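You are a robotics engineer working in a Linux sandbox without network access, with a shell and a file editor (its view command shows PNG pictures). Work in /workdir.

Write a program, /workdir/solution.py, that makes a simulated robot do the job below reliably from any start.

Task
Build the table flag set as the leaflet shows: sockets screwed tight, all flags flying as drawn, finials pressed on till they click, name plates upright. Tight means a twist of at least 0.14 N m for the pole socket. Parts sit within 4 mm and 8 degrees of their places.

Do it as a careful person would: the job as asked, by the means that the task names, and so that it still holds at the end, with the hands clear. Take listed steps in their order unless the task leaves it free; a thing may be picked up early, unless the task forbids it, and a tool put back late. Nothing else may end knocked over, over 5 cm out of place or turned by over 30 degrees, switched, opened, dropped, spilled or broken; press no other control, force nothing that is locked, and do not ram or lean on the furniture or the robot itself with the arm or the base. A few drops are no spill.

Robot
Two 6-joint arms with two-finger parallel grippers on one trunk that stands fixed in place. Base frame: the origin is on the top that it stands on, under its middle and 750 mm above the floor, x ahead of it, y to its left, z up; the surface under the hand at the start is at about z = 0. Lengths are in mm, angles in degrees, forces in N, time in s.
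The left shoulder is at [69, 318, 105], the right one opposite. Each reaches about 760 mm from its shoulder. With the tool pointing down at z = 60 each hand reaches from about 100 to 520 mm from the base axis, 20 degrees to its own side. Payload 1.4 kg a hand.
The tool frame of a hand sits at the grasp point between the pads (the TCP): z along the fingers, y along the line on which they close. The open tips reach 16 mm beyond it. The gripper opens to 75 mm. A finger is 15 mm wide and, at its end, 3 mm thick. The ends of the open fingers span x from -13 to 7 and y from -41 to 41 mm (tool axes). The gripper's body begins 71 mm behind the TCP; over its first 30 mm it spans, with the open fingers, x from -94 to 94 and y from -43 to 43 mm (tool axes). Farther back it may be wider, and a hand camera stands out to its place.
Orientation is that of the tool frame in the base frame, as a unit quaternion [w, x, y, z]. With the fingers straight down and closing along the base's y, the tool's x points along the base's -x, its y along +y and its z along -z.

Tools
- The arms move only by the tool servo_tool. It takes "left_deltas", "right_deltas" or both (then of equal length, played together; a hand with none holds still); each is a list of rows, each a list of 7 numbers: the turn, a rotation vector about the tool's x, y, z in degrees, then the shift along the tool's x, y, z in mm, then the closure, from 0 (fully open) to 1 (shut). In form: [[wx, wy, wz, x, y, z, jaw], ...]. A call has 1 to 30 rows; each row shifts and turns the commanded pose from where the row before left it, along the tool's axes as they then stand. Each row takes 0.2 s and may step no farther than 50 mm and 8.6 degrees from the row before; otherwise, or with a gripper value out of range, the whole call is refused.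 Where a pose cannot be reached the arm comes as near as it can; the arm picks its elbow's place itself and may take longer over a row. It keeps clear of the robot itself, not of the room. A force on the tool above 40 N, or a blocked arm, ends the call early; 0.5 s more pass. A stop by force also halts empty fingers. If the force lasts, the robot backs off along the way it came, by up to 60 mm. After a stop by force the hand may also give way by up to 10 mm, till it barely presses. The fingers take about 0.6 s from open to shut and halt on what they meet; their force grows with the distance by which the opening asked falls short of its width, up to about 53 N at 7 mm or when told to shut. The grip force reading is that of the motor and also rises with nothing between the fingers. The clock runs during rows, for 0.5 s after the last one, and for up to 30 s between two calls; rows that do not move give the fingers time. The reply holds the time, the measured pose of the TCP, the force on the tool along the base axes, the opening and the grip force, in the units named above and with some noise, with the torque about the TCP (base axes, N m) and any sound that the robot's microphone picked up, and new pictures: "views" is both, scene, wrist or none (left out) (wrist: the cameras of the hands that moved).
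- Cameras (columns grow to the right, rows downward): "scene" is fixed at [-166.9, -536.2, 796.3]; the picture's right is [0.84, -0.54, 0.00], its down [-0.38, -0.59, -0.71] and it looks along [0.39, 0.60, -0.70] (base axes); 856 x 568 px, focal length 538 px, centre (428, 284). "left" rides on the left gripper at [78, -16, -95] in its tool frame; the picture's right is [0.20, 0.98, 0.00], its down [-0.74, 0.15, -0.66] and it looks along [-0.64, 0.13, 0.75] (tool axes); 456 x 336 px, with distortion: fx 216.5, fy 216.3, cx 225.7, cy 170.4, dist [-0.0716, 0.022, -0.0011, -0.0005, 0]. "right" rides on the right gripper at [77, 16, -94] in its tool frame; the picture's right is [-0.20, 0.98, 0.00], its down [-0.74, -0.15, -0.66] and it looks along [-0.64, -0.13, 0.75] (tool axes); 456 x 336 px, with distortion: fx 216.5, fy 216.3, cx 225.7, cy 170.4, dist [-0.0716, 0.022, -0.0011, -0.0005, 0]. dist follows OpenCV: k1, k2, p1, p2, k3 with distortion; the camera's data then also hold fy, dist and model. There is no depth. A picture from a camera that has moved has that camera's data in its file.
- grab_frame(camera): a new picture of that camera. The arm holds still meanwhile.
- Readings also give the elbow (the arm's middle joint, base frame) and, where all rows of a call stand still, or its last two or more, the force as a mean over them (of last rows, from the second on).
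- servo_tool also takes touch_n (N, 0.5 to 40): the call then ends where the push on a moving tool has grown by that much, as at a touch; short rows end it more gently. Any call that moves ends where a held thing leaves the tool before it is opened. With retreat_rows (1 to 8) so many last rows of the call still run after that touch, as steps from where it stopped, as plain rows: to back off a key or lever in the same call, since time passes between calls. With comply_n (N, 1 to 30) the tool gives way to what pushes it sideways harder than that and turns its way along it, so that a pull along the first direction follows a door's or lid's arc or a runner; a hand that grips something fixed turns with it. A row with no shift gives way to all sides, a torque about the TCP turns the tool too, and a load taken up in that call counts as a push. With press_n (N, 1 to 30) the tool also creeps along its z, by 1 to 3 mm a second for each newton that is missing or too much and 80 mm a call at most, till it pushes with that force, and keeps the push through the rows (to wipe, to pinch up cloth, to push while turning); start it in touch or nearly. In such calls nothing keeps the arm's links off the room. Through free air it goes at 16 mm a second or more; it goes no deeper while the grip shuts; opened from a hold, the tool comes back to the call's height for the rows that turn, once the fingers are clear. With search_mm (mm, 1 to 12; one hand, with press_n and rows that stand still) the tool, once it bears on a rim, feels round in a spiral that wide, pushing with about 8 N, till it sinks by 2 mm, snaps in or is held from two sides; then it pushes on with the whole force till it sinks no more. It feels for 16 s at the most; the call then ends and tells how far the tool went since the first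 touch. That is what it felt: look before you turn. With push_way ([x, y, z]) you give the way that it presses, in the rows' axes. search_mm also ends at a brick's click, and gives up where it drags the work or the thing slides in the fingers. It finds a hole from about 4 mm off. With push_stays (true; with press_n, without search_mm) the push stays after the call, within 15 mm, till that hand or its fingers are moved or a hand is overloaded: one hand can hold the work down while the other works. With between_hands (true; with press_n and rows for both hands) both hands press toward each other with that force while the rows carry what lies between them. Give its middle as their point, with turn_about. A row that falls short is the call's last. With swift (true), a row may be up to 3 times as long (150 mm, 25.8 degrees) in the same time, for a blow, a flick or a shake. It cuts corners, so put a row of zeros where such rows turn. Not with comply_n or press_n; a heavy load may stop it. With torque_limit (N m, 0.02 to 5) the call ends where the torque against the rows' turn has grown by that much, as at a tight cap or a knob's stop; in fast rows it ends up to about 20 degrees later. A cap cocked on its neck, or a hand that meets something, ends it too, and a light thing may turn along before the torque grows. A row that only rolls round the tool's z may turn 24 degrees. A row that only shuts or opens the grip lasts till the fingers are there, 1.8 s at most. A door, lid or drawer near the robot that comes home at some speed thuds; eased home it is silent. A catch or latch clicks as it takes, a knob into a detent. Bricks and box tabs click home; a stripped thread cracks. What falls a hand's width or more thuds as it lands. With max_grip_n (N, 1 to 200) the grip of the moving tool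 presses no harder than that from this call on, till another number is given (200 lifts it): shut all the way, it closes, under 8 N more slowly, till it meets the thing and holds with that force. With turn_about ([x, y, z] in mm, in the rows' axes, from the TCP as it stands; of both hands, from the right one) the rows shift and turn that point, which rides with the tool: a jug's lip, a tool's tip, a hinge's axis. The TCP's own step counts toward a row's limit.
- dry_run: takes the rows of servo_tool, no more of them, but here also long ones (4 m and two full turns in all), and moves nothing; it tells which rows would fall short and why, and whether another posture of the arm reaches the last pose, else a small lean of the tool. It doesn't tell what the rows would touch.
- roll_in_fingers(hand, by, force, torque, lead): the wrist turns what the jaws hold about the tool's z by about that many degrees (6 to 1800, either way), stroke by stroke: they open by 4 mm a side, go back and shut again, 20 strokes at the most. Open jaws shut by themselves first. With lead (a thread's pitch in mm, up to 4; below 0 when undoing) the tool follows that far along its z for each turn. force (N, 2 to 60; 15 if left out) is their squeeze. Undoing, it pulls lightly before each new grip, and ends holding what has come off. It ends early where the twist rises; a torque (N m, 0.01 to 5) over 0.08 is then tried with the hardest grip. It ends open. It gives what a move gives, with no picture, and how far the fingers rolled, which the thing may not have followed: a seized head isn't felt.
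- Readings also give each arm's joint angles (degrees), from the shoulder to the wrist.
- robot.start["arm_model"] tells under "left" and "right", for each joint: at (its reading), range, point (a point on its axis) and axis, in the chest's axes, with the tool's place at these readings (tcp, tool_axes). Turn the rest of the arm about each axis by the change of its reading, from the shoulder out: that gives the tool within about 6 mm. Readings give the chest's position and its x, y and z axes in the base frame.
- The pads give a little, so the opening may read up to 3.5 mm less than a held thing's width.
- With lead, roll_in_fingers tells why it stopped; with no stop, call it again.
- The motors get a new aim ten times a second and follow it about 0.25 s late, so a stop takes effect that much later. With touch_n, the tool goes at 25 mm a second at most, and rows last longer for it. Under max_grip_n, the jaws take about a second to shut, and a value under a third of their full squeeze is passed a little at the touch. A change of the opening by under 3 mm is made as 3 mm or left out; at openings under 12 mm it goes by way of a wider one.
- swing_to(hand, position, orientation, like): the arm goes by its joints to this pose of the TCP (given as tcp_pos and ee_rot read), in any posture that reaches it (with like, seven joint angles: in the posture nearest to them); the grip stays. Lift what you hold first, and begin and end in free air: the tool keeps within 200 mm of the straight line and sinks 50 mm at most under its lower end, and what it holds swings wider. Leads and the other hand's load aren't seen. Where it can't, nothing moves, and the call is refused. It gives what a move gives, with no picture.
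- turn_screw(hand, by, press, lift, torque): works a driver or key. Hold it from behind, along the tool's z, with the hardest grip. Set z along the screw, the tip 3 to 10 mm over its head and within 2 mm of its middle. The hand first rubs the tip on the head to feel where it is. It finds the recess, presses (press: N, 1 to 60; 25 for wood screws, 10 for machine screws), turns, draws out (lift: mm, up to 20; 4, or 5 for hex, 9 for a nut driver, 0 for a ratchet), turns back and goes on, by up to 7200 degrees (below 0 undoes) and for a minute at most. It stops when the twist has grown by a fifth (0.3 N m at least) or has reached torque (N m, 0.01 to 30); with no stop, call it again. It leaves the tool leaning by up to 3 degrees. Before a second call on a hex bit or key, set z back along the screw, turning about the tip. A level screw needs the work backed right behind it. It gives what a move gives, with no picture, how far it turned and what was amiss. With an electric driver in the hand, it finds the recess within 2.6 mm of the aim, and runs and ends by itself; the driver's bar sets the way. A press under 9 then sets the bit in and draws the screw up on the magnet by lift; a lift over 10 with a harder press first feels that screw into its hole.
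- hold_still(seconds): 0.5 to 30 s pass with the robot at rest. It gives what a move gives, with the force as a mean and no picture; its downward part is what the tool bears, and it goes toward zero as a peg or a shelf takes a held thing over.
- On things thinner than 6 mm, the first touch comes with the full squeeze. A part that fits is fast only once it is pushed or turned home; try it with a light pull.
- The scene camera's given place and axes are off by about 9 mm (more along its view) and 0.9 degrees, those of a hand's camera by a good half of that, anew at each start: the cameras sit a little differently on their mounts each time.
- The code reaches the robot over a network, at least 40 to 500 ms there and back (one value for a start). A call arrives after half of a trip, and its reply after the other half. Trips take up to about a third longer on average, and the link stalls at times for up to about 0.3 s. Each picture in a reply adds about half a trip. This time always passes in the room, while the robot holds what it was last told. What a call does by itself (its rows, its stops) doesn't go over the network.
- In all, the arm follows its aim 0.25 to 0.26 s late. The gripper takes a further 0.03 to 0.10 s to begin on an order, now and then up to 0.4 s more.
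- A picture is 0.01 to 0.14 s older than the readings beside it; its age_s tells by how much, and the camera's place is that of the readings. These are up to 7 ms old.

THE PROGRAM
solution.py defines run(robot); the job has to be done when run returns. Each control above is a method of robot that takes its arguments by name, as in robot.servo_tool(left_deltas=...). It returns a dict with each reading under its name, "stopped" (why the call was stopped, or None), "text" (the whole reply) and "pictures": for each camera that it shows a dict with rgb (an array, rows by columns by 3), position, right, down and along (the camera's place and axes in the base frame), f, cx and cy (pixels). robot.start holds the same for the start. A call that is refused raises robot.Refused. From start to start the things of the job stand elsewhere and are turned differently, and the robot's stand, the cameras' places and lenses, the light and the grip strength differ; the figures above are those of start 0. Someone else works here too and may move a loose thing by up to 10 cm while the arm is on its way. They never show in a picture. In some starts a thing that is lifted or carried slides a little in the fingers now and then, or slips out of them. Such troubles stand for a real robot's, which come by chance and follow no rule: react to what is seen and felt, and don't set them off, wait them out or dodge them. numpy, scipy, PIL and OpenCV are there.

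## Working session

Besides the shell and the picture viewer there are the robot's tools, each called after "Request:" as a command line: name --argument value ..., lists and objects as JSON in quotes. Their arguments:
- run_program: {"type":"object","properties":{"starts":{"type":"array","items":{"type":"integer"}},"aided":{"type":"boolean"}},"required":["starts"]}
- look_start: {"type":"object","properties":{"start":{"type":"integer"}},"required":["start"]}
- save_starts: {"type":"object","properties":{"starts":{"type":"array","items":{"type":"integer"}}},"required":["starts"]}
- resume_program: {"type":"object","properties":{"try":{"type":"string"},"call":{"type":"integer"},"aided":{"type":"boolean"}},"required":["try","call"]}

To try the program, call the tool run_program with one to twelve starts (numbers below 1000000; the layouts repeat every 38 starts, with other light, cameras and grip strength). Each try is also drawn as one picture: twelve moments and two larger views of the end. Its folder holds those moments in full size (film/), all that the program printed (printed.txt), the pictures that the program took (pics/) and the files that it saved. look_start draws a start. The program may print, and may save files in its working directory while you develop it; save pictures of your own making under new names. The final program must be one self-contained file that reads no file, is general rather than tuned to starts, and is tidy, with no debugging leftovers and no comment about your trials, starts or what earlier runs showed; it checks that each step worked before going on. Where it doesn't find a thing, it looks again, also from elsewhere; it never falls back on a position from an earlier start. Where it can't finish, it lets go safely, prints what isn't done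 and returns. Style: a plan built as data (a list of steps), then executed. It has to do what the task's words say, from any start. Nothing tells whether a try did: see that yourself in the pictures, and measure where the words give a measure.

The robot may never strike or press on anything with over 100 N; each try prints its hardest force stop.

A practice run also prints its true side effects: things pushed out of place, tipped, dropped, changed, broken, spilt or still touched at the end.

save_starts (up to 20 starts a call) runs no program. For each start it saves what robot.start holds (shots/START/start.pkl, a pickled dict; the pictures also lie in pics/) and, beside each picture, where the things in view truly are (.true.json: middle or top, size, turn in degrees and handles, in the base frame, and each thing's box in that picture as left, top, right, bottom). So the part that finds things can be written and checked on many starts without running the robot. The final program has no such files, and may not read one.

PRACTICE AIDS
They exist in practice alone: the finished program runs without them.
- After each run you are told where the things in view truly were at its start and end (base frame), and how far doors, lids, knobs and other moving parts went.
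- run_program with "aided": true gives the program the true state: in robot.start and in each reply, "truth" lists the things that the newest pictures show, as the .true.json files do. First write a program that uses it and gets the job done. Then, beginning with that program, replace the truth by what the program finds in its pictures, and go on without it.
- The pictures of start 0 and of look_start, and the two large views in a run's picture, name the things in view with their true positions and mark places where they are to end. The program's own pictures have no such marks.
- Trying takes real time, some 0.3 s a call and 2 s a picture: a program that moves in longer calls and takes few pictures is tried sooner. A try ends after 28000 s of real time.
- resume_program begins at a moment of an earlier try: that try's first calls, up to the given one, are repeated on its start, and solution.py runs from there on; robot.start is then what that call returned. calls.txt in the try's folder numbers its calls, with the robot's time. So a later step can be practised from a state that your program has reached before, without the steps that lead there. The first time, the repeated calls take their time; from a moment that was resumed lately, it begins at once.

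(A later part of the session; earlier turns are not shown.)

```bash
cd /workdir && cat src/j_moves.py src/k_stock.py src/m_sockets.py dev.py x2.py
```

```text
# ---------------------------------------------------------------- choosing how to hold and move a part

APPROACH = 40.0  # the straight last stretch to a grip, along the fingers
NEEDED = 4.0  # the least room for the hand at its work; the fingertips may come nearer


class Grips:
    """The ways to hold a kind of part: the tool's poses in the part's frame, and what each costs.

    In the given frame, the pads meet the part at (x, 0, height), depth beyond the TCP, and the tool leans by tilt
    from z toward a heading."""

    def __init__(self, kind, width, opening, force, cost, xs, heights, headings, tilts, depths, frame=np.eye(4), tip_room=0.3):
        self.kind, self.width, self.opening, self.force, self.tip_room = kind, width, opening, force, tip_room
        x, height, tilt, depth = grid(xs, heights, tilts, depths)
        self.tools, self.costs, free = np.zeros((0, 4, 4)), np.zeros(0), None
        for towards in headings:
            tools = frame @ shift(x, 0, height) @ turn(Z, towards) @ turn(Y, 180 - tilt) @ shift(0.3 * (TIP - depth), 0, -depth)
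            if free is None or abs(kind.size[X] - kind.size[Y]) > 1:
                free = self.fitting(tools)
            self.tools = np.concatenate([self.tools, tools[free]])
            self.costs = np.concatenate([self.costs, (cost(x, height, tilt, depth) + np.zeros(len(x)))[free]])

    def fitting(self, tools):
        """At which of the tool poses nothing but the pads meets the part."""
        part, free = Thing(self.kind, np.eye(4)), np.ones(len(tools), bool)
        for gap, back in ((self.width, 0), (self.opening, 0), (self.opening, 12), (self.opening, 30)):
            balls = moved_balls(tools[free] @ shift(z=-back), gripper_balls(1, gap))
            room = part.distance(balls[..., :3].reshape(-1, 3)).reshape(balls.shape[:2]) - balls[..., 3]
            free[free] = (room.min(1) > -0.45) & (room[:, 2 * len(FINGER_BALLS):].min(1) > 5)
        return free


@dataclass
class Move:
    cost: float
    arm: Arm
    grips: Grips
    grasp: np.ndarray
    goal: np.ndarray
    resting: np.ndarray = None  # how the thing will lie, if the goal is only a stop on the table


def work_hand(arm, grips):
    """The gripper's balls as it opens for a grip, shrunk toward the tips by what these may come nearer."""
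    balls = arm.hand(grips.opening, load=False)
    balls[:, 3] -= np.interp(balls[:, 2], (-30, 5), (0, NEEDED - grips.tip_room))
    return balls


def reach_costs(arm, tools, rise):
    """What it costs to come near the joints' limits at these tool poses, on the way in and above them."""
    postures = arm.solve(np.array([tools, tools @ shift(z=-APPROACH), shift(z=rise) @ tools]))
    leeway, elbow = arm.leeway(postures).min(0), np.nan_to_num(postures[..., 2]).min(0)
    return np.where((leeway > 2.5) & (elbow > 37), 2 * ramp(leeway, 16, 2) ** 2 + 5 * ramp(elbow, 70, 37) ** 2, np.inf)


def room_costs(space, tools, rise):
    """What it costs to come near the things round about at these tool poses, on the way in and above them."""
    costs = np.zeros(len(tools))
    for T in (tools, tools @ shift(z=-APPROACH / 2), tools @ shift(z=-APPROACH), shift(z=rise / 2) @ tools, shift(z=rise) @ tools):
        alive = np.flatnonzero(np.isfinite(costs))
        if len(alive):
            room = space.clearance(np.nan_to_num(space.arm.solve(T[alive])))
            costs[alive] = np.maximum(costs[alive], np.where(room > 1.5, 3 * ramp(room, 16, NEEDED) ** 2 + 6 * ramp(room, NEEDED, 1.5), np.inf))
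    return costs


def above_table(tools, hand):
    return (tools[:, 2, :3] @ hand[:, :3].T + tools[:, 2, 3:] - hand[:, 3]).min(1) > NEEDED - 1


def cheap_first(items, costs, most):
    order = np.argsort(costs)[:min(most, np.isfinite(costs).sum())]
    return items[order], costs[order]


def pick_options(cell, arm, thing, grips, rise, skip=()):
    """The grips, cheapest first, by which an arm can take a thing and lift it by rise, with their costs."""
    tools, hand = thing.pose @ grips.tools, work_hand(arm, grips)
    alive = np.flatnonzero((np.abs(tools[:, 2, Y]) < 0.55) & (tools[:, 2, Z] < 0.2) & above_table(tools, hand))
    costs = grips.costs[alive] + reach_costs(arm, tools[alive], rise) + 8 * tools[alive, 2, Y] ** 2
    alive, costs = cheap_first(alive, costs, 900)
    alive, costs = cheap_first(alive, costs + room_costs(cell.space(arm, hand, [thing, *skip]), tools[alive], rise), 400)
    return grips.tools[alive], costs


def cheapest_move(cell, arm, thing, grips, grasps, costs, goals, goal_costs, rise, skip=()):
    """The best pair of one of the grasps and one of the goals, where the thing comes down from rise above it."""
    if not len(grasps) or not len(goals):
        return None
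    goal, grasp = grid(np.arange(len(goals)), np.arange(len(grasps)))
    totals = costs[grasp] + (goal_costs + np.zeros(len(goals)))[goal]
    order, space, best = np.argsort(totals, kind="stable"), cell.space(arm, work_hand(arm, grips), [thing, *skip]), None
    for pairs in np.array_split(order, len(order) // 3000 + 1):
        if best is not None and totals[pairs[0]] > best.cost - 0.3:
            break
        pairs = pairs[above_table(goals[goal[pairs]] @ grasps[grasp[pairs]], space.hand)]
        pairs, sums = cheap_first(pairs, totals[pairs] + reach_costs(arm, goals[goal[pairs]] @ grasps[grasp[pairs]], rise), 600)
        for first in range(0, len(pairs), 100):
            if best is not None and sums[first] > best.cost - 0.3:
                break
            batch = pairs[first:first + 100]
            full = sums[first:first + 100] + room_costs(space, goals[goal[batch]] @ grasps[grasp[batch]], rise)
            if full.min() < (np.inf if best is None else best.cost):
                best = Move(full.min(), arm, grips, grasps[grasp[batch[full.argmin()]]], goals[goal[batch[full.argmin()]]])
    return best


def cheapest(moves):
    return min((move for move in moves if move is not None), key=lambda move: move.cost, default=None)


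def all_round(at, step=15):
    """A pose, turned to every heading about its own z."""
    return at @ turn(Z, np.arange(0, 360, step))


def squared_up(T):
    """The pose of a round part, turned about its own z till its y is level and its x points down."""
    return T @ turn(Z, np.degrees(np.arctan2(-T[2, Y], -T[2, X])))


# ---------------------------------------------------------------- taking stock

TABLE = np.array([(0, -750), (580, 750)])
SURE = 0.5  # the score from which a thing counts as found


def look_again(cell, point, views, distance=230):
    """One more view of a point, from a side that the given views don't have, if a camera can get there."""
    try:
        cell.views.append(cell.look_at(point, distance, apart_from=views))
        return cell.views[-1:]
    except Trouble as trouble:
        print(trouble)
        return []


def find_for_sure(cell, kind, count, low, high):
    """So many things of a kind. Where they don't show clearly, the hands look closer, and then all over the area."""
    spots = [np.array([x, y, 10]) for x in np.linspace(low[0], high[0], 4)[1:-1] for y in np.arange(low[1] + 80, high[1], 160)]
    checked, extra = [], []
    for _ in range(len(spots) + 2 * count + 2):
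        found = search(kind, cell.views, low, high, cell.others(), count)
        doubtful = [thing.middle() for thing in found if thing.score < SURE]
        if len(found) == count and not doubtful:
            return found
        fresh = [spot for spot in doubtful if sum(length(spot - old) < 40 for old in checked) < 2] or spots
        if not fresh:
            break
        checked.append(fresh.pop(0))
        extra += look_again(cell, checked[-1], extra[-1:])
    if len(found) < count or found[-1].score < 0.25:
        raise Trouble(f"not every {kind.name} is to be seen")
    return found


def furnish_boards(cell, boards):
    """Tells the two boards apart by what stands on them, and adds them with their poles and plates."""
    def dressed(board, half_turn, kind, loads, places):
        stand = Thing(kind, board.pose @ turn(Z, half_turn), board.score)
        starts = [stand.pose @ shift(x, y, BOARD_TOP) for x, y in places]
        return [stand] + [fit_thing(load, start, best_views(cell.views, carry(start, [load.middle])[0], 40, 7), [stand], (2,) * 6, (5, 3, 2))
                          for load, start in zip(loads, starts)]

    for kind, loads, places in ((FLAG_BOARD, PLATES, RACKS), (POLE_BOARD, (POLE,) * 3, HOLDERS)):
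        board, things = max(((board, dressed(board, half_turn, kind, loads, places)) for board in boards for half_turn in (0, 180)),
                            key=lambda choice: sum(thing.score for thing in choice[1]))
        boards.remove(board)
        cell.things += things


def take_stock(cell):
    """Calibrates the arms, and finds the parts and what stands round them."""
    points = cell.calibrate()
    cell.things += [*find_leaflet(points), *find_tray(cell.views)]
    cell.things += find_for_sure(cell, BASE, 1, *TABLE)
    flags = []
    for _ in FLAGS:
        rest = [kind for kind in FLAGS if kind not in [flag.kind for flag in flags]]
        flags += sorted((flag for kind in rest for flag in search(kind, cell.views, *TABLE, cell.others() + flags)), key=lambda flag: flag.score)[-1:]
    cell.things += flags
    furnish_boards(cell, find_for_sure(cell, BOARD, 2, *TABLE))
    cell.change_frame(levelling(cell.all(BASE, POLE_BOARD, FLAG_BOARD)), cell.others(MAST, *FEET))
    cell.things.remove(UNSEEN)
    cell.bare = bare_table(cell.views)
    middle = cell.all(POLE_BOARD)[0].pose[:2, 3]
    for kind in (SOCKET, FINIAL):
        cell.things += find_for_sure(cell, kind, 3, middle - 250, middle + 250)
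    for kind in FLAGS:
        if not any(flag.score > 0.7 * SURE for flag in cell.all(kind)):
            cell.things = cell.others(*cell.all(kind))
            middle = cell.all(FLAG_BOARD)[0].pose[:2, 3]
            cell.things += find_for_sure(cell, kind, 1, middle - 300, middle + 300)
    cell.views = []


# ---------------------------------------------------------------- sockets

ROUND = np.arange(0, 360, 15)
SOCKET_GRIPS = Grips(SOCKET, 17.3, 31, 25, lambda x, height, tilt, depth: ((height - 28) / 6) ** 2 + (tilt / 60) ** 2 + ((depth - 6) / 7) ** 2,
                     [0], (22, 26, 30, 34), ROUND, np.arange(-135, 136, 7.5), (2, 6, 9.5, 12.5))
SOCKET_END_GRIPS = Grips(SOCKET, 38, 50, 25, lambda x, height, tilt, depth: 2 + ((depth - 6) / 7) ** 2,
                         [0], [0], (0, 180), np.arange(-180, 180, 7.5), (2, 6, 9.5), shift(z=19) @ turn(X, 90))
SOCKET_RESTS = ((SOCKET.rests[0], (0, 8, -8, 15, -15, 22, -22, 28, -28)), (SOCKET.rests[1], (0, -11, 10, -22, 20)))


def seat(cell, place, height):
    return cell.all(BASE)[0].pose @ shift(*place, height)


def socket_errand(cell, socket, stud):
    def move(arm, grips, grasps, costs):
        upright = (lean(grasps) > 155) & (grips is SOCKET_GRIPS)
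        return cheapest_move(cell, arm, socket, grips, grasps[upright], costs[upright], all_round(seat(cell, stud, BASE_TOP)), 0, LIFT)

    return Errand(socket, (SOCKET_GRIPS, SOCKET_END_GRIPS), LIFT, move, SOCKET_RESTS)
# development helpers, appended to the program in practice runs only
import pickle,time,sys,os,glob,json,io,traceback
np.set_printoptions(precision=2,suppress=True,linewidth=170)
class Logged:
    def __init__(s,robot): s.r=robot; s.start=robot.start; s.Refused=robot.Refused; s.log=[]; s.n=0; s.last=robot.start; s.truth=robot.start.get('truth')
    def __getattr__(s,name):
        if name.startswith('__'): raise AttributeError(name)
        def f(**k):
            r=getattr(s.r,name)(**k)
            if name!='dry_run': s.n+=1; s.last=r
            if r.get('truth'): s.truth=r['truth']
            s.log.append((name,k,{a:b for a,b in r.items() if a!='pictures'})); return r
        return f
_look=Arm.look
def _logged_look(self):
    v=_look(self); v.call=self.robot.n; v.clock=self.reply['clock']; save_view(v,self); return v
Arm.look=_logged_look
def save_view(v,arm):
    d={k:getattr(v,k) for k in ('side','read','way','width','camera','tool','gains','call','clock')}; d['png']=cv2.imencode('.png',v.rgb)[1]
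    d['things']=[(t.kind.name,t.pose.copy(),t is arm.held) for t in CELL[0].things[3:]] if CELL else []; d['truth']=arm.robot.truth
    os.makedirs('views',exist_ok=True); pickle.dump(d,open(f'views/{v.call:04d}.pkl','wb'))
CELL=[]
def _named():
    out={}
    for k,v in globals().items():
        if isinstance(v,type) and v.__module__==Arm.__module__ or isinstance(v,(Kind,Thing,Grips)): out[k]=v
        elif isinstance(v,(tuple,list)) and v and isinstance(v[0],(Kind,Thing,Grips)): out.update({f'{k}{i}':x for i,x in enumerate(v)})
    return out
def checkpoint(cell,index,label,state=None):
    ids={id(v):k for k,v in _named().items()}; ids[id(cell.robot)]='robot'
    class P(pickle.Pickler):
        def persistent_id(s,o): return ids.get(id(o))
    r=cell.robot.last
    for a in cell.arms: a.reply={k:v for k,v in a.reply.items() if k!='pictures'}
    with open(f'ck_{cell.robot.n:04d}.pkl','wb') as f:
        pickle.dump((r['clock'],list(r['left_joint angles'])+list(r['right_joint angles']),cell.robot.n,index,label),f); P(f).dump((cell,state))
    print(f'== ck {cell.robot.n} clock {r["clock"]:.0f} cpu {time.process_time():.0f} next {index} {label}')
def restore(robot):
    r=robot.start; me=np.array(list(r['left_joint angles'])+list(r['right_joint angles'])); best=None
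    for fn in sorted(glob.glob('/workdir/runs/*/ck_*.pkl')):
        try: c,q,n,i,l=pickle.load(open(fn,'rb'))
        except Exception: continue
        d=abs(c-r['clock'])*.2+np.abs(me-q).max()
        if best is None or d<=best[0]: best=(d,fn)
    named=_named(); named['robot']=robot
    class U(pickle.Unpickler):
        def persistent_load(s,k): return named[k]
    with open(best[1],'rb') as f:
        c,q,n,i,l=pickle.load(f); cell,state=U(f).load()
    robot.n=n; print('resumed',best,i,l)
    for a in cell.arms: a.take_readings(r)
    return cell,i,state
def begin(robot):
    robot=Logged(robot)
    cell,i,state=restore(robot) if robot.start['clock']>5 else (Cell(robot),0,None)
    CELL.append(cell); return cell,i,state
def finish(cell):
    pickle.dump(dict(calls=cell.robot.log),open('log.pkl','wb')); print('end clock',cell.robot.last['clock'],'cpu',round(time.process_time()),'calls',cell.robot.n)
def truths(cell,*names):
    T=cell.robot.truth or []
    if not isinstance(T,list): T=sum([v if isinstance(v,list) else v['things'] for v in T.values()],[])
    out=[]
    for t in T:
        if any(n in t['name'] for n in names) and 'yaw' in t:
            s=(t['name'],t['centre'],t['yaw'],t['tilt'])
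            if s not in out: out.append(s)
    return out
def state_line(arm,tag=''):
    r=arm.reply; n=arm.name
    print(tag,'part',arm.held.pose[:3,3] if arm.held else arm.tool[:3,3],'lag',arm.aim-arm.read,'F',r[n+'_wrist_force'],'T',r[n+'_wrist_torque'],'w',arm.width,[l for l in r['text'].split('\n') if not l.startswith(('left','right','chest','clock'))])
def raw(arm,rows,**k):
    jaw=float(np.clip(1-arm.opening/OPENING,0,1))
    arm.take_readings(arm.robot.servo_tool(**{arm.name+'_deltas':[[*map(float,r),jaw] for r in rows]},**k))
def read_way(arm,way):
    """true direction -> direction in the rows' axes"""
    t=links(arm.stated_root,arm.build.read_joints(arm.solve(np.array([arm.tool,nudge(arm.tool,np.r_[way*2,0,0,0])])),0))[:,6]
    return unit((inverse(t[0])@t[1])[:3,3])
def run(robot):
    cell,i,move=begin(robot)
    try:
        arm=move.arm; rng=np.random.default_rng(0)
        for tilt,z in ((0,45),(55,130)):
            T0=shift(z=z)@pose(move.goal[:3,:3],seat(cell,STUDS[1],BASE_TOP)[:3,3])@arm.grasp
            if tilt:
                c=nudge(T0,np.c_[np.zeros((12,5)),np.arange(12)*30])@turn(Y,-tilt); q=arm.solve(c); k=arm.leeway(q).argmax(); T0=c[k]; cell.go(arm,q[k]); print(q[k])
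            for mode in ('lead','lead.6','dither','both','settle'):
                out=[]
                for k in range(9):
                    T=shift(*rng.normal(size=2)*1.5,0)@T0; zs=np.linspace(9,0,5)[1:]; top=arm.aims_for(shift(z=9)@T); down=arm.aims_for(shift(z=zs)@T)
                    up=top+np.outer((1.5,-1.1,.7,-.3,0),SHAKE); lead=FRICTION*np.clip((down[-1]-top)/.7,-1,1)
                    if mode=='lead': down=down+lead
                    if mode=='lead.6': down=down+.6*lead
                    if mode=='dither': down=down+np.outer((.8,-.8,.6,0),SHAKE)
                    if mode=='both': down=down+.6*lead+np.outer((.5,-.5,.4,0),SHAKE)
                    if mode=='settle': down=down[-1]+np.outer((1.5,-1.1,.7,-.3,0),SHAKE); up=up[:1]
                    arm.servo(np.concatenate([up,down])); arm.way=np.zeros(6); out.append(offset(arm.tool,T)[:3])
                out=np.array(out); print(tilt,mode,out.mean(0),out.std(0))
    except Exception: traceback.print_exc(file=sys.stdout)
    finish(cell)
```

```bash
cd /workdir && cat src/l_handling.py src/d_vision.py
```

```text
# ---------------------------------------------------------------- finding a part again

def look_round(cell, point, distance, count, views=(), **options):
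    """The given views of a point and so many more, each from another side."""
    views = list(views)
    for _ in range(count):
        views.append(cell.look_at(point, distance, apart_from=views, **options))
    return views


def locate(cell, thing):
    """Finds a loose thing afresh from near, and gives the views. If it is not where it was, the hands look ever farther round."""
    kind, others = thing.kind, cell.others(thing)
    for _ in range(3):
        spot, views, reach = thing.middle(), [], 10 + 0.4 * kind.size.max()
        for count in (2, 1):
            views = look_round(cell, spot, 150 + 0.4 * kind.size.max(), count, views, skip=[thing])
            best = max([fit_thing(kind, thing.pose, views, others)] + search(kind, views, spot - reach, spot + reach, others), key=lambda found: found.score)
            print(f"    {kind.name} scores {best.score:.2f}, {length(best.middle() - spot):.1f} mm from where it was, lean {lean(best.pose):.0f}")
            if best.score > SURE:
                break
        if best.score > 0.6 * SURE and length(best.middle() - spot) < 2 * reach:
            thing.pose, thing.score = best.pose, best.score
            return views
        print(f"the {kind.name} is not where it was")
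        cell.views = look_round(cell, spot, 290, 2)
        found = search(kind, cell.views + views, spot - 170, spot + 170, others)
        if not found or found[0].score < 0.6 * SURE:
            cell.things = others
            try:
                found = find_for_sure(cell, kind, 1, *TABLE)
            finally:
                cell.things = others + [thing]
        thing.pose, cell.views = found[0].pose, []
    raise Trouble(f"the {kind.name} doesn't show clearly")


def confirm(cell, thing, view, views):
    """Checks in a new view that a thing is still where the older views showed it, and refines its pose."""
    slack, others = (1.5, 1.5, 1.5, 3, 3, 3), cell.others(thing)
    score = fit_thing(thing.kind, thing.pose, [view], others, slack, (4, 3, 2)).score
    before = thing.pose
    if score < 0.5 * min(thing.score, SURE):
        raise Trouble(f"the {thing.kind.name} has moved ({score:.2f})")
    thing.pose = fit_thing(thing.kind, thing.pose, [view, *views], others, slack, (3, 2, 2)).pose
    print(f"    confirmed {score:.2f}", offset(thing.pose, before))


# ---------------------------------------------------------------- taking and setting down

def gripping(arm):
    return arm.grips.width - 4.5 < arm.width < arm.grips.width + 2.5 if arm.grips.width > 6 else 1.2 < arm.width < arm.grips.width + 2


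def check_grip(arm):
    """Looks how the held thing sits between the pads, and gives the picture."""
    view, kind = arm.look(), arm.held.kind
    if not gripping(arm):
        raise Trouble(f"the {kind.name} is not between the fingers")
    inner, before = copy.copy(view), inverse(arm.grasp)
    inner.place(np.eye(4), arm.build.camera, arm.gains)
    pivot = carry(arm.grasp, [(-2, 0, 7)])[0]

    def fitted(prior, slack, *aside):
        start = nudge(before @ shift(*pivot), aside or np.zeros(6)) @ shift(*-pivot)
        return fit_outline(kind.drawn, start, [inner], np.array((1.2, 0.4, 1.2, 1, 2.5, 1)) * (slack, 1, slack, 1, slack, 1),
                           reaches=(4, 3, 2, 2), prior=prior, sway=0.05, pivot=pivot)

    best = fitted(inverse(arm.taken), 1)
    if best.support < 0.75:
        slid = max((fitted(None, 2, x, 0, z, 0, tilt, 0) for x, z, tilt in zip(*grid((-4, 0, 4), (-4, 0, 4, 8), (-10, 0, 10)))), key=lambda fit: fit.support)
        if slid.support > best.support + 0.12:
            print(f"the {kind.name} has slid in the fingers ({best.support:.2f})")
            best, arm.taken = slid, inverse(slid.pose)
    print(f"    in hand: width {arm.width:.1f} support {best.support:.2f} n {best.count}", offset(best.pose @ shift(*pivot), before @ shift(*pivot)), best.spread)
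    arm.grasp = inverse(best.pose)
    arm.held.pose = arm.tool @ best.pose
    return view


def close_on(arm, thing, grips, grasp):
    """Shuts the fingers on a thing that lies about as planned between them; the pads bring it into their middle."""
    arm.set_opening(0, max_grip_n=grips.force)
    arm.grips = grips
    if not gripping(arm):
        arm.set_opening(grips.opening)
        raise Trouble(f"the fingers missed the {thing.kind.name} ({arm.width:.1f})")
    arm.held, arm.grasp = thing, grasp @ twist(untwist(inverse(thing.pose @ grasp) @ arm.tool) * (1, 0, 1, 0, 1, 0))
    arm.taken = arm.grasp


def let_go(arm):
    arm.held = None
    arm.set_opening(arm.grips.opening)


def withdraw(arm, by=APPROACH):
    arm.glide(arm.tool @ shift(z=-by), 8)


def pick(cell, thing, move, views, rise):
    arm = move.arm
    cell.go(arm, arm.solve(thing.pose @ move.grasp @ shift(z=-APPROACH)), move.grips.opening)
    confirm(cell, thing, arm.look(), views)
    tool = thing.pose @ move.grasp
    arm.glide(tool @ shift(z=-9), 8)
    arm.settle(tool @ shift(z=-9), 1.2, 2)
    arm.glide(tool, 4)
    arm.creep(tool, 1.2, 1)
    print("    pick miss", offset(arm.tool, tool))
    close_on(arm, thing, move.grips, move.grasp)
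    arm.glide(shift(z=rise) @ arm.tool, 8, free=False)
    check_grip(arm)


def set_down(cell, move, rise):
    arm = move.arm
    cell.go(arm, arm.solve(shift(z=rise) @ move.goal @ arm.grasp))
    check_grip(arm)
    tool = move.goal @ arm.grasp
    arm.glide(shift(z=6) @ tool, 8)
    arm.creep(shift(z=6) @ tool, 1, 1)
    arm.glide(tool, 3, free=False)
    print("    set down miss", offset(arm.tool, tool))
    let_go(arm)
    withdraw(arm)


# ---------------------------------------------------------------- getting a part into the right grip

@dataclass
class Errand:
    """A thing that is to get to a goal.

    move(arm, grips, grasps, costs) gives the cheapest Move there, or None. rests are the ways to leave the thing
    on the table between two grips, from the last to the first: its pose, and the leans at which it may be let go."""
    thing: Thing
    grips: tuple
    rise: float
    move: callable
    rests: tuple = ()


LIFT = 35.0


def holds(cell, errand, thing):
    """The ways in which the thing is held or could be taken, as (arm, grips, grasps, costs)."""
    arm = cell.holder(thing)
    if arm:
        return [(arm, arm.grips, arm.grasp[None], np.zeros(1))]
    rise = errand.rise if thing is errand.thing else LIFT
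    options = [(arm, grips, *pick_options(cell, arm, thing, grips, rise, [errand.thing])) for arm in cell.arms for grips in errand.grips]
    return [option for option in options if len(option[2])]


def free_spots(cell, thing):
    """Places on the bare table for a thing, far apart, those with most room and nearest to the base first."""
    room = np.min([other.distance(cell.bare + 5 * UP) for other in cell.others(thing)], 0) - thing.kind.size.max() / 2
    worth = np.minimum(room, 55) - 0.06 * length(cell.bare - cell.all(BASE)[0].middle()) - 0.12 * np.abs(cell.bare[:, X] - 290)
    worth[room < 10] = -np.inf
    while np.isfinite(worth.max()):
        spot = cell.bare[worth.argmax()]
        worth[length(cell.bare - spot) < 70] = -np.inf
        yield spot


def resting_moves(cell, thing, options, rest, leans):
    """Moves that leave a thing on the table in a certain way, at one free spot after the other."""
    upright = lean(rest) < 10 and abs(thing.kind.size[X] - thing.kind.size[Y]) < 1
    for spot in itertools.islice(free_spots(cell, thing), 8):
        for yaws in np.split(np.arange(0, 360, 15), 1 if upright else 4):
            yaw, tilt = grid(yaws, leans)
            goals = shift(*spot) @ turn(Z, yaw) @ turn(Y, tilt) @ rest
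            goals[:, 2, 3] += 0.5 - carry(goals, thing.kind.corners)[..., 2].min(1)
            move = cheapest(cheapest_move(cell, arm, thing, grips, grasps, costs, goals, (tilt / 12) ** 2, LIFT)
                            for arm, grips, grasps, costs in options)
            if move:
                move.resting = shift(*spot) @ turn(Z, yaw[np.abs(goals - move.goal).sum((1, 2)).argmin()]) @ rest
                yield move


def next_move(cell, errand, thing, stops):
    """The first move of a cheap way to the goal with at most so many stops on the table, at the cost of the whole way."""
    options = holds(cell, errand, thing)
    found = [cheapest(errand.move(*option) for option in options)]
    for later, (rest, leans) in enumerate(errand.rests[:stops] if options else ()):
        if any(found):
            break
        for move in itertools.islice(resting_moves(cell, errand.thing, options, rest, leans), 8):
            onward = next_move(cell, errand, Thing(thing.kind, move.resting), later)
            if onward:
                move.cost += onward.cost + 3
                found.append(move)
            if len(found) > (3 if thing is errand.thing else 1):
                break
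    return cheapest(found)


def fetch(cell, errand):
    """Gets the thing into a hand, if need be by way of the table, so that it can go to its goal; gives that move."""
    thing = errand.thing
    for _ in range(8):
        holder = cell.holder(thing)
        if not holder:
            views = locate(cell, thing)
            thing.pose = squared_up(thing.pose) if thing.kind in (SOCKET, FINIAL, POLE) else thing.pose
        move = next_move(cell, errand, thing, len(errand.rests))
        if not move:
            raise Trouble(f"no way is found to move the {thing.kind.name}")
        print(f"    move: {move.arm.name} cost {move.cost:.1f} grasp at", move.grasp[:3, 3], f"tilt {180 - lean(move.grasp):.0f} goal", move.goal[:3, 3], f"lean {lean(move.goal):.0f}")
        if not holder:
            pick(cell, thing, move, views, errand.rise)
        elif move.resting is None:
            return move
        else:
            set_down(cell, move, LIFT)
            thing.pose = move.resting
    raise Trouble(f"the {thing.kind.name} can't be got into a fit grip")


# ---------------------------------------------------------------- pictures

FOCAL, CENTRE, FRAME = 240.0, np.array([279.5, 205.5]), (560, 412)


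def straighten(picture):
    """A hand camera's picture without its distortion, and which of its pixels are real."""
    lens = np.array([[picture["f"], 0, picture["cx"]], [0, picture.get("fy", picture["f"]), picture["cy"]], [0, 0, 1]])
    ideal = np.array([[FOCAL, 0, CENTRE[0]], [0, FOCAL, CENTRE[1]], [0, 0, 1]])
    u, v = cv2.initUndistortRectifyMap(lens, np.array(picture.get("dist", [0.0] * 5)), None, ideal, FRAME, cv2.CV_32FC1)
    rgb = np.ascontiguousarray(picture["rgb"])
    real = (u > 1) & (u < rgb.shape[1] - 2) & (v > 1) & (v < rgb.shape[0] - 2)
    return cv2.remap(rgb, u, v, cv2.INTER_CUBIC, borderMode=cv2.BORDER_REPLICATE), real


def sample(image, pixels):
    """The image's values at pixels (rows x columns x 2), 0 outside it."""
    return cv2.remap(image, pixels.astype(np.float32), None, cv2.INTER_LINEAR)


def to_pixels(points):
    return np.where(points[..., 2:] > 15, points[..., :2] / np.maximum(points[..., 2:], 15) * FOCAL + CENTRE, -9)


def to_rays(pixels):
    return np.concatenate([(pixels - CENTRE) / FOCAL, np.ones(pixels.shape[:-1] + (1,))], -1)


class View:
    """A picture with the camera's pose and the pieces of the robot that may hide things in it."""

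    def __init__(self, picture):
        self.rgb, self.real = straighten(picture)

    def place(self, tool, camera, gains):
        self.tool, self.camera, self.gains, self.maps = tool, camera, np.float32(gains), {}
        self.covers = gripper_pieces(tool, self.width)
        self.open = np.uint8(255) * self.open_area(2)

    def without(self, things):
        """The same view, with no say about the pixels that these things explain."""
        other = copy.copy(self)
        other.open = np.uint8(255) * self.open_area(1, [piece for thing in things for piece in thing.pieces()]) & self.open
        return other

    def votes(self, colour, pixels):
        """For each pixel a vote from -1 to 1 on the colour, and how much say it has."""
        if colour not in self.maps:
            self.maps[colour] = np.uint8(255 * likeness(self.rgb * self.gains, colour))
        say = sample(self.open, pixels) / np.float32(255)
        return (sample(self.maps[colour], pixels) / np.float32(127.5) - 1) * say, say

    def pixels(self, points):
        return to_pixels(carry(inverse(self.camera), points))

    def shows(self, points):
        """The share of the points that lie in the open part of the picture."""
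        return sample(self.open, self.pixels(points)[None]).mean() / 255

    def paint(self, canvas, solid, T, value=1, corner=(0, 0)):
        """Fills the piece's shape in a canvas whose first pixel is the picture's pixel corner."""
        corners = carry(inverse(self.camera) @ T, solid.corners)
        if corners[:, 2].max() > 25:
            flat = to_pixels(corners if corners[:, 2].min() >= 20 else clip_near(corners)) - corner
            cv2.fillConvexPoly(canvas, cv2.convexHull(np.round(flat * 8).astype(np.int32)), value, shift=3)

    def open_area(self, margin, blockers=()):
        """The pixels that show the room, at least margin from the robot and the blockers."""
        hidden = (~self.real).astype(np.uint8)
        for solid, T in self.covers + list(blockers):
            self.paint(hidden, solid, T)
        return cv2.dilate(hidden, np.ones((2 * margin + 1,) * 2, np.uint8)) == 0

    def depth(self, rays, blockers=()):
        """The depth at which each ray meets the robot or one of the blockers, given as (solid, pose)."""
        nearest = np.full(rays.shape[:-1], np.inf)
        ways = unit(rays.reshape(-1, 3))
        for solid, T in self.covers + list(blockers):
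            eye = inverse(T) @ self.camera
            towards = (solid.middle - eye[:3, 3]) @ eye[:3, :3]
            if (ways @ towards).max() > np.sqrt(max(towards @ towards - solid.radius ** 2, 0)) - 1e-6 or length(towards) < solid.radius:
                nearest = np.minimum(nearest, solid.entry(eye[:3, 3], rays @ eye[:3, :3].T))
        return nearest


@dataclass
class Outline:
    """Points on a thing's outline in one view, and the picture's edges that lie across each."""
    points: np.ndarray
    pixels: np.ndarray
    normals: np.ndarray
    piece: np.ndarray
    edges: np.ndarray = None
    strengths: np.ndarray = None


def trace(solids, T, view, blockers):
    """The part of the outline of solids at pose T that the view can show."""
    to_camera = inverse(view.camera) @ T
    found = []
    for index, solid in enumerate(solids):
        corners = carry(to_camera, solid.corners)
        if solid.colour is None or corners[:, 2].max() < 25:
            continue
        if corners[:, 2].min() < 20:
            corners = clip_near(corners)
        ring = corners[cv2.convexHull(to_pixels(corners).astype(np.float32), returnPoints=False)[:, 0]]
        flat = to_pixels(ring)
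        sides = np.roll(flat, -1, 0) - flat
        ends = np.cumsum(length(sides))
        along = np.arange(0.7, ends[-1], np.clip(ends[-1] / 60, 1.5, 7))
        side = np.searchsorted(ends, along)
        share = (1 - (ends[side] - along) / length(sides[side]))[:, None]
        pixels = flat[side] + share * sides[side]
        depth = 1 / ((1 - share) / ring[side, 2:] + share / np.roll(ring, -1, 0)[side, 2:])
        found.append(np.column_stack([pixels, depth, unit(sides[side])[:, ::-1] * (1, -1), np.full(len(side), index)]))
    found = np.concatenate(found + [np.zeros((0, 6))])
    found = found[(np.abs(found[:, :2] - CENTRE) < CENTRE - 3).all(1)]
    found = found[view.real[found[:, 1].astype(int), found[:, 0].astype(int)]]
    pixels, depth, normals, piece = found[:, :2], found[:, 2], found[:, 3:5], found[:, 5].astype(int)
    rays = to_rays(np.stack([pixels + 2.5 * normals, pixels - 2.5 * normals, pixels + 0.8 * normals]))
    keep = np.ones(len(found), bool)
    eye = inverse(to_camera)
    for index, solid in enumerate(solids):
        alike = np.array([other.colour == solid.colour != "rim" for other in solids])[piece]
        keep &= (solid.entry(eye[:3, 3], rays[2] @ eye[:3, :3].T) >= np.where(alike, np.inf, depth - 0.5)) | (piece == index)
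    if keep.any():
        keep &= (view.depth(rays[:2], blockers) > depth - 2).all(0)
    return Outline(carry(eye, rays_at(pixels, depth)[keep]), pixels[keep], normals[keep], piece[keep])


def rays_at(pixels, depth):
    return to_rays(pixels) * depth[:, None]


def clip_near(corners, near=20.0):
    """The corners of what is left of a convex piece beyond the camera's near plane."""
    front, behind = corners[corners[:, 2] >= near][:, None], corners[corners[:, 2] < near][None]
    cuts = front + (behind - front) * (front[..., 2:] - near) / (front[..., 2:] - behind[..., 2:])
    return np.concatenate([front[:, 0], cuts.reshape(-1, 3)])


def find_edges(outline, solids, view, reach):
    """Notes the four likeliest edges across each outline point, weighed by the colours beside them."""
    steps = np.arange(-reach - 3, reach + 3.1, 0.5)
    across = outline.pixels[:, None] + outline.normals[:, None] * steps[:, None]
    along = outline.normals[:, None, ::-1] * (0.8, -0.8)
    profile = sum(sample(view.rgb, across + k * along).astype(np.float32) for k in (-1, 0, 1)) / 3
    slope = length(profile[:, 7:-5] - profile[:, 5:-7])
    level = length(profile[:, 6:-6]) + 60
    strength = slope / (slope + 0.06 * level)
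    colours = np.array([solid.colour or "" for solid in solids])[outline.piece]
    for colour in set(colours) & set(COLOURS):
        rows = colours == colour
        share = likeness(profile[rows] * view.gains, colour)
        inside, outside = np.maximum(share[:, :-12], share[:, 3:-9]), (share[:, 12:] + share[:, 10:-2]) / 2
        strength[rows] *= (0.12 + 0.88 * inside) * (1 - (0 if colour == "pale" else 0.8) * outside)
    before, here, after = slope[:, :-2], slope[:, 1:-1], slope[:, 2:]
    peaks = np.where((here > before) & (here >= after), strength[:, 1:-1], 0)
    places = steps[7:-7] + 0.25 * (before - after) / np.minimum(before + after - 2 * here, -1e-6)
    best = np.argsort(-peaks, 1)[:, :4]
    outline.strengths = np.take_along_axis(peaks, best, 1)
    outline.edges = np.where(outline.strengths > 0, np.take_along_axis(places, best, 1), 0)


def outline_motion(outline, T, view, centre):
    """How far each outline point moves across its edge (pixels) for each part of a nudge of T round the centre."""
    world = carry(T, outline.points)
    local = carry(inverse(view.camera), world)
    pull = np.column_stack([outline.normals, -(outline.normals * local[:, :2]).sum(1) / local[:, 2]])
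    pull = (pull * FOCAL / local[:, 2:]) @ view.camera[:3, :3].T
    return np.column_stack([pull, np.radians(np.cross(world - centre, pull))])


@dataclass
class Fit:
    pose: np.ndarray
    support: float = 0.0
    count: int = 0
    spread: np.ndarray = None


def fit_outline(solids, start, views, slack, blockers=(), reaches=(6, 3, 2), prior=None, sway=0.6, pivot=(0, 0, 0)):
    """Moves solids from the start pose till their outline lies on the pictures' edges.

    slack is how far (mm and degrees, outer axes, round the pivot) the pose may be from the prior, sway how far (mm)
    each camera may be from its place. The fit's support is the share of the outline that lies on an edge."""
    T, prior, about = start, start if prior is None else prior, shift(*pivot)
    weights = np.concatenate([1 / np.asarray(slack, float) ** 2, np.full(3 * len(views), 1 / sway ** 2)])
    state, result = np.zeros(len(weights)), Fit(start, spread=np.asarray(slack, float))
    for reach in reaches:
        rows, edges, strengths = [], [], []
        for k, view in enumerate(views):
            outline = trace(solids, T, view, blockers)
            if len(outline.points) < 4:
                continue
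            find_edges(outline, solids, view, reach + (1 if len(views) > 1 else 0))
            motion = outline_motion(outline, T, view, (T @ about)[:3, 3])
            rows.append(np.zeros((len(motion), len(weights))))
            rows[-1][:, :6], rows[-1][:, 6 + 3 * k:9 + 3 * k] = motion, motion[:, :3]
            edges.append(outline.edges)
            strengths.append(outline.strengths)
        if not rows:
            return Fit(T, spread=result.spread)
        rows, edges, strengths = map(np.concatenate, (rows, edges, strengths))
        away = np.concatenate([offset(T @ about, prior @ about), np.zeros(3 * len(views))])
        state[:6] = 0
        for blur in np.geomspace(reach / 1.6, max(0.45, reach / 5), 6):
            belief = strengths * np.exp(-0.5 * ((edges - (rows @ state)[:, None]) / blur) ** 2)
            trust = belief.sum(1) / (belief.sum(1) + 0.15)
            target = (belief * edges).sum(1) / (belief.sum(1) + 1e-9)
            weighted = rows.T * (trust / (1.5 * blur) ** 2)
            normal = weighted @ rows + np.diag(weights)
            state = np.linalg.solve(normal, weighted @ target - weights * away)
        T = nudge(T @ about, state[:6]) @ inverse(about)
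        close = (strengths * np.exp(-0.5 * ((edges - (rows @ state)[:, None]) / 0.8) ** 2)).max(1)
        result = Fit(T, float(np.minimum(close / 0.45, 1).mean()), len(rows), np.sqrt(np.diag(np.linalg.inv(normal))[:6]))
    return result
```

View /workdir/start0/pics/000_scene.png

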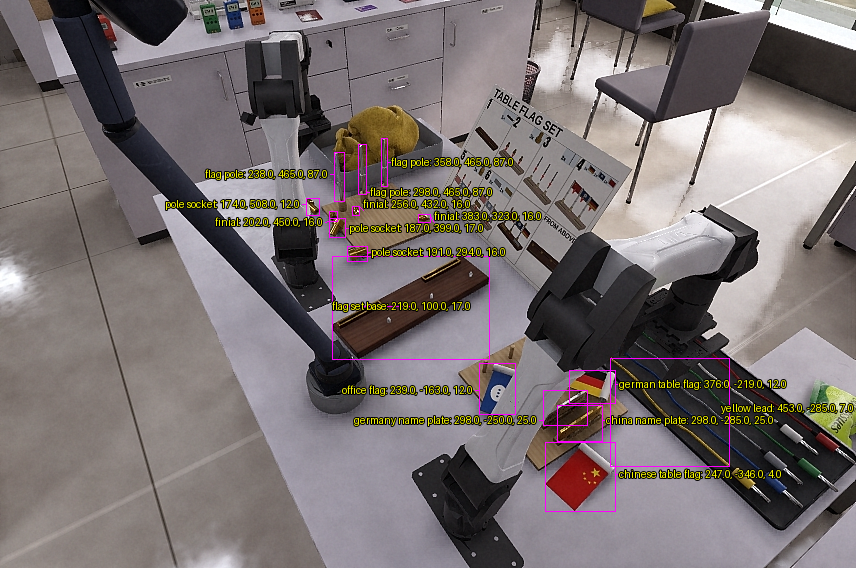

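```bash
cd /workdir && ls runs | tail -30 && ls v | head -50 && cat vv.py build.py t19.py && cat src/e_calibration.py | head -60
```

```text
003_start0
004_start0
004_start16
005_start0
006_start0
007_start0
008_start0
009_start0
010_start1
010_start3
011_start12
011_start18
011_start25
011_start34
011_start36
011_start7
012_start1
012_start18
013_start1
014_start1
015_start1
016_start1
017_start1
018_start1
019_start1
020_start1
B_010_start1.pkl
B_010_start3.pkl
B_011_start12.pkl
B_011_start18.pkl
B_011_start25.pkl
B_011_start34.pkl
B_011_start36.pkl
B_011_start7.pkl
a.png
b.png
base.pkl
boards.pkl
c.png
cal_004_start0.pkl
cal_004_start16.pkl
fing.pkl
flags.pkl
found.pkl
found0.pkl
found1.pkl
free_004_start0.pkl
free_004_start16.pkl
items.pkl
mask_left.png
mask_right.png
med_004_start0_left.png
med_004_start0_right.png
med_004_start16_left.png
med_004_start16_right.png
o0.txt
o1.txt
sc0.png
sc12.png
sc16.png
sc20.png
sc23.png
sc24.png
sc28.png
sc32.png
sc36.png
sc4.png
sc8.png
tr_004_start0.pkl
tr_004_start16.pkl
# vv.py run kind half cols [calls...] : crops round the held thing (or the one of that kind nearest the picture's middle), with the believed outline
import sys,glob
from lg import *
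from mont import mont
KINDS={k.name:k for k in [BASE,POLE_BOARD,FLAG_BOARD,SOCKET,FINIAL,POLE,TRAY,LEAFLET,*FLAGS,*PLATES]}
def vload(run,call):
    d=pickle.load(open(f'/workdir/runs/{run}/views/{call:04d}.pkl','rb')); v=unpack(d); v.things=[Thing(KINDS[n],p) for n,p,h in d['things']]; v.held=next((t for t,x in zip(v.things,d['things']) if x[2]),None); return v
def calls(run): return sorted(int(f[-8:-4]) for f in glob.glob(f'/workdir/runs/{run}/views/*.pkl'))
def shot(v,p,half,n=250,things=(),label=''):
    l=carry(inverse(v.camera),[p])[0]; c=to_pixels(l); h=half*FOCAL/max(l[2],60); s=n/(2*h); M=np.array([[-s,0,(c[0]+h)*s],[0,-s,(c[1]+h)*s]])
    im=cv2.warpAffine(np.clip(v.rgb*v.gains*1.15,0,255).astype(np.uint8)[...,::-1],M,(n,n),flags=cv2.INTER_CUBIC)
    for t in things:
        for u in trace(t.kind.solids,t.pose,v,()).pixels@M[:,:2].T+M[:,2]: cv2.circle(im,(int(u[0]*8),int(u[1]*8)),5,(0,255,0),-1,cv2.LINE_AA,3)
    cv2.putText(im,label,(3,12),0,.45,(255,255,0),1); return im
if __name__=='__main__':
    run,kind,half,cols=sys.argv[1],sys.argv[2],float(sys.argv[3]),int(sys.argv[4]); cs=[int(c) for c in sys.argv[5:]] or calls(run); ims=[]
    if len(cs)==2 and cs[1]<0: cs=[c for c in calls(run) if cs[0]<=c<=-cs[1]]
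    for c in cs:
        v=vload(run,c); ts=[t for t in v.things if kind in t.kind.name]
        t=v.held if v.held in ts else min(ts,key=lambda t:length(v.pixels([t.middle()])[0]-CENTRE)+length(t.middle()-v.camera[:3,3]))
        ims.append(shot(v,t.middle(),half,1000//cols,[t],f'{c}{"H" if t is v.held else ""}'))
    cv2.imwrite('/workdir/v/a.png',mont(ims,cols))
import sys,glob
def build(extra=(),out='solution.py'):
    s=''.join(open(f).read() for f in sorted(glob.glob('/workdir/src/*.py')))
    for f in extra: s+='\n\n'+open(f).read()
    open('/workdir/'+out,'w').write(s)
if __name__=='__main__':
    build(sys.argv[1:]); build((),'S.py')
from t18 import *
names={k.name:k for k in [BASE,POLE_BOARD,FLAG_BOARD,SOCKET,FINIAL,POLE,TRAY,LEAFLET,*FLAGS,*PLATES]}
F={**pickle.load(open('v/found0.pkl','rb')),**pickle.load(open('v/found1.pkl','rb'))}
def stocked(run):
    cell,T=offline_cell(run); cell.things=cell.things[:3]+[Thing(names[n],p) for n,p in F[run]]; cell.bare=bare_table(cell.views); return cell
if __name__=='__main__':
  for run in RUNS:
    cell=stocked(run); print(run,len(cell.bare))
    for so,stud in zip(cell.all(SOCKET),STUDS):
        t=time.process_time(); so.pose=squared_up(so.pose); e=socket_errand(cell,so,stud); m=next_move(cell,e,so,2)
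        print(' ',so.middle().round(),round(lean(so.pose)),m and (m.arm.name,m.grips.width,round(m.cost,1),'tilt',round(180-lean(m.grasp)),m.goal[:3,3].round(),round(lean(m.goal))),round(time.process_time()-t,1))


# ---------------------------------------------------------------- calibration

class Build:
    """How one arm and its camera truly stand, given what its motors read.

    The values are joint zero errors, bending under weight, gear play, and small errors of the arm's foot and hand."""
    USUAL = np.array([0] * 6 + [0, 0.04, 0.1, 0.2, 0.85, 0.05] + [0.14, 0.02, 0.02, 0.05, 0.06, 0.05] + [0, 0, -2, 0, -0.9, 0] + [0, 0, -1.1, 0, 0, 0])
    SPREAD = np.array([1, 1, 1, 3, 2, 2] + [0.01, 0.04, 0.08, 0.15, 0.4, 0.3] + [0.04] * 6
                      + [2, 3, 2, 0.4, 0.4, 0.01] + [0.5, 0.1, 0.5, 0.25, 0.25, 0.25])

    def __init__(self, side, mount, values=USUAL):
        self.side, self.mount, self.values = side, mount, values
        self.zero, self.bending, self.play, foot, hand = np.split(values, 5)
        self.root = shift(60, 300 * side) @ twist(foot)
        self.tool = TOOL @ shift(*hand[:3])
        self.camera = shift(z=TIP) @ twist(np.r_[0, 0, 0, hand[3:]]) @ shift(z=-TIP) @ mount

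    def true_joints(self, read, way, weight=None):
        return read + self.zero + self.bending * (weight_torques(read) if weight is None else weight) - self.play * way

    def read_joints(self, true, way):
        return true - self.zero - self.bending * weight_torques(true - self.zero) + self.play * way


def table_image(view, low, scale, height=8.0):
    """The homography from pixels of a plan of the table (scale pixels a mm, from the corner low) to the view's pixels."""
    to_camera = inverse(view.camera) @ shift(low[0], low[1], height)
    lens = np.array([[FOCAL, 0, CENTRE[0]], [0, FOCAL, CENTRE[1]], [0, 0, 1]])
    return lens @ to_camera[:3, [0, 1, 3]] @ np.diag([1 / scale, 1 / scale, 1])


def find_features(view):
    """Rays and codes of features, found in the picture itself and in the picture laid flat on the table."""
    sift = cv2.SIFT_create(900, contrastThreshold=0.012, enable_precise_upscale=True)
    grey, usable = cv2.cvtColor(view.rgb, cv2.COLOR_RGB2GRAY), view.open_area(5).astype(np.uint8)
    grey = cv2.convertScaleAbs(grey, alpha=150 / np.median(grey[usable > 0]))
    ahead = view.camera[:2, 3] + 150 * view.camera[:2, Z]
    warp, size = table_image(view, ahead - 330, 0.7), (460, 460)
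    plan, plan_usable = (cv2.warpPerspective(a, warp, size, flags=cv2.INTER_LINEAR | cv2.WARP_INVERSE_MAP) for a in (grey, usable))
    plan_usable[(np.dstack([*np.meshgrid(np.arange(460), np.arange(460)), np.ones(size)]) @ warp[2]) < 50] = 0
    rays, codes = [np.zeros((0, 2))], [np.zeros((0, 128), np.float32)]
    for image, mask, back in ((grey, usable, np.eye(3)), (plan, cv2.erode(plan_usable, np.ones((7, 7), np.uint8)), warp)):
        points, found = sift.detectAndCompute(image, mask)
        if points:
            rays.append(to_rays(cv2.perspectiveTransform(np.array([[p.pt for p in points]]), back)[0])[:, :2])
            codes.append(np.sqrt(found / found.sum(1, keepdims=True)))
    return np.concatenate(rays), np.concatenate(codes)


def match_features(features, cameras, doubt):
    """Features that several cameras see, if those point right to within doubt degrees.

    Gives each sighting's view, feature and ray."""
    ways = [unit(np.column_stack([rays, np.ones(len(rays))]) @ camera[:3, :3].T) for (rays, _), camera in zip(features, cameras)]
    firsts = np.cumsum([0] + [len(way) for way in ways])
    pairs = [np.zeros((0, 2), int)]
    for i, j in itertools.combinations(range(len(cameras)), 2):
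        if min(len(ways[i]), len(ways[j])) < 20 or cameras[i][:3, Z] @ cameras[j][:3, Z] < -0.2:
```

```bash
cd /workdir && cat t23.py; cat lg.py | head -40; ls runs/011_start7 runs/012_start18 runs/020_start1 | head -60
```

```text
from lg import *
import sys
for run in RUNS+['012_start1']:
  L=load(run)
  for h in SIDES:
    A=[a for a in aims(L,h)]; rows=[]
    for p,c in zip(A,A[1:]):
        k=L['calls'][c[0]][1]
        if c[1]>=6 and np.isfinite(c[2]).all() and np.abs(c[2]-c[3]).max()<3.5:
            r=np.array(k[h+'_deltas']); T=links(shift(60,300*SIDES[h]),c[2])[6]
            for row in r[::-1][:3]: T=T@inverse(twist(np.r_[row[3:6],row[:3]]))
            d=c[2]-solve_joints(shift(60,300*SIDES[h]),T)
            rows.append((c[2]-c[3],d,weight_torques(c[3])))
    lag,d,w=map(np.array,zip(*rows)); s=''
    for j in range(6):
        m=np.abs(d[:,j])>1.2; sg=np.sign(d[m,j]); X_=np.c_[np.ones(m.sum()),sg,w[m,j]/STIFFNESS[j],sg*np.abs(w[m,j])/STIFFNESS[j]]
        co=np.linalg.solve(X_.T@X_+np.diag([.01,.01,1,1]),X_.T@lag[m,j]); s+=f' |{co[0]:5.2f} {co[1]:.2f}'+(f' {co[2]:5.2f} {co[3]:5.2f}' if 0<j<5 else '')+f' r{np.std(lag[m,j]-X_@co):.2f}'
    print(run[4:].replace('start','')[:3].ljust(2),h[0],len(rows),s)
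import build; build.build((),'S.py')
from S import *
import S,pickle
np.set_printoptions(precision=2,suppress=True,linewidth=190,legacy="1.25")
def qm(q): return Rotation.from_quat(np.roll(q,-1)).as_matrix()
def rd(r,h):
    a=r[h+'_joint angles']; m=-SIDES[h]; return np.array([m*a[0],a[1],a[3],a[4],m*(a[5]-90),m*a[6]])
def load(run): return pickle.load(open(f'/workdir/runs/{run}/log.pkl','rb'))
def aims(L,h):
    root=shift(60,300*SIDES[h]); T=None; out=[]
    for i,(n,k,r) in enumerate(L['calls']):
        if n=='swing_to' and k['hand']==h: T=pose(qm(k['orientation']),k['position']); out.append((i,0,solve_joints(root,T),rd(r,h),r))
        elif h+'_deltas' in k and T is not None:
            for row in k[h+'_deltas']: T=T@twist(row[3:6]+row[:3])
            out.append((i,len(k[h+'_deltas']),solve_joints(root,T),rd(r,h),r))
    return out
def unpack(d):
    v=View.__new__(View); v.__dict__.update(d); v.rgb=cv2.imdecode(d['png'],1); v.real=REAL; v.place(v.tool,v.camera,v.gains); return v
REAL=View(pickle.load(open('/workdir/shots/0/start.pkl','rb'))['pictures']['left']).real
RUNS=['010_start1','010_start3']+['011_start%d'%k for k in (7,12,18,25,34,36)]
def place(v,B):
    b=B[0 if v.side>0 else 1]; t=links(b.root,b.true_joints(v.read,v.way),b.tool)[6]; v.place(t,t@b.camera,v.gains)
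def calibrated(run):
    import os
    L=load(run); V=[unpack(d) for d in L['views']]; f=f'/workdir/v/B_{run}.pkl'
    if not os.path.exists(f):
        B=[Build(s,find_mount(s,[v for v in V[:28] if v.side==s])) for s in (1,-1)]
        for v in V: place(v,B)
        B,P,m=fit_builds(B,V[:28]); pickle.dump(([(b.side,b.mount,b.values) for b in B],P),open(f,'wb'))
    b,P=pickle.load(open(f,'rb')); B=[Build(*a) for a in b]
    for v in V: place(v,B)
    for s in (1,-1):
        g=np.float32(table_gains([v for v in V[:28] if v.side==s]))
        for v in V:
            if v.side==s: v.gains=g; v.maps={}
    return V,L['truth'],P,B
def sees(v,p,m=3):
    l=carry(inverse(v.camera),[p])[0]; u=to_pixels(l)
    return l[2]>40 and (np.abs(u-CENTRE)<CENTRE-12).all() and v.open_area(m)[int(u[1]),int(u[0])]
def crop(v,p,half,n=150):
runs/011_start7:
calls.txt
film
film.png
log.pkl
pics
printed.txt
solution.py

runs/012_start18:
calls.txt
ck_0062.pkl
film
film.png
log.pkl
pics
printed.txt
solution.py
views

runs/020_start1:
calls.txt
film
film.png
log.pkl
pics
printed.txt
solution.py
```

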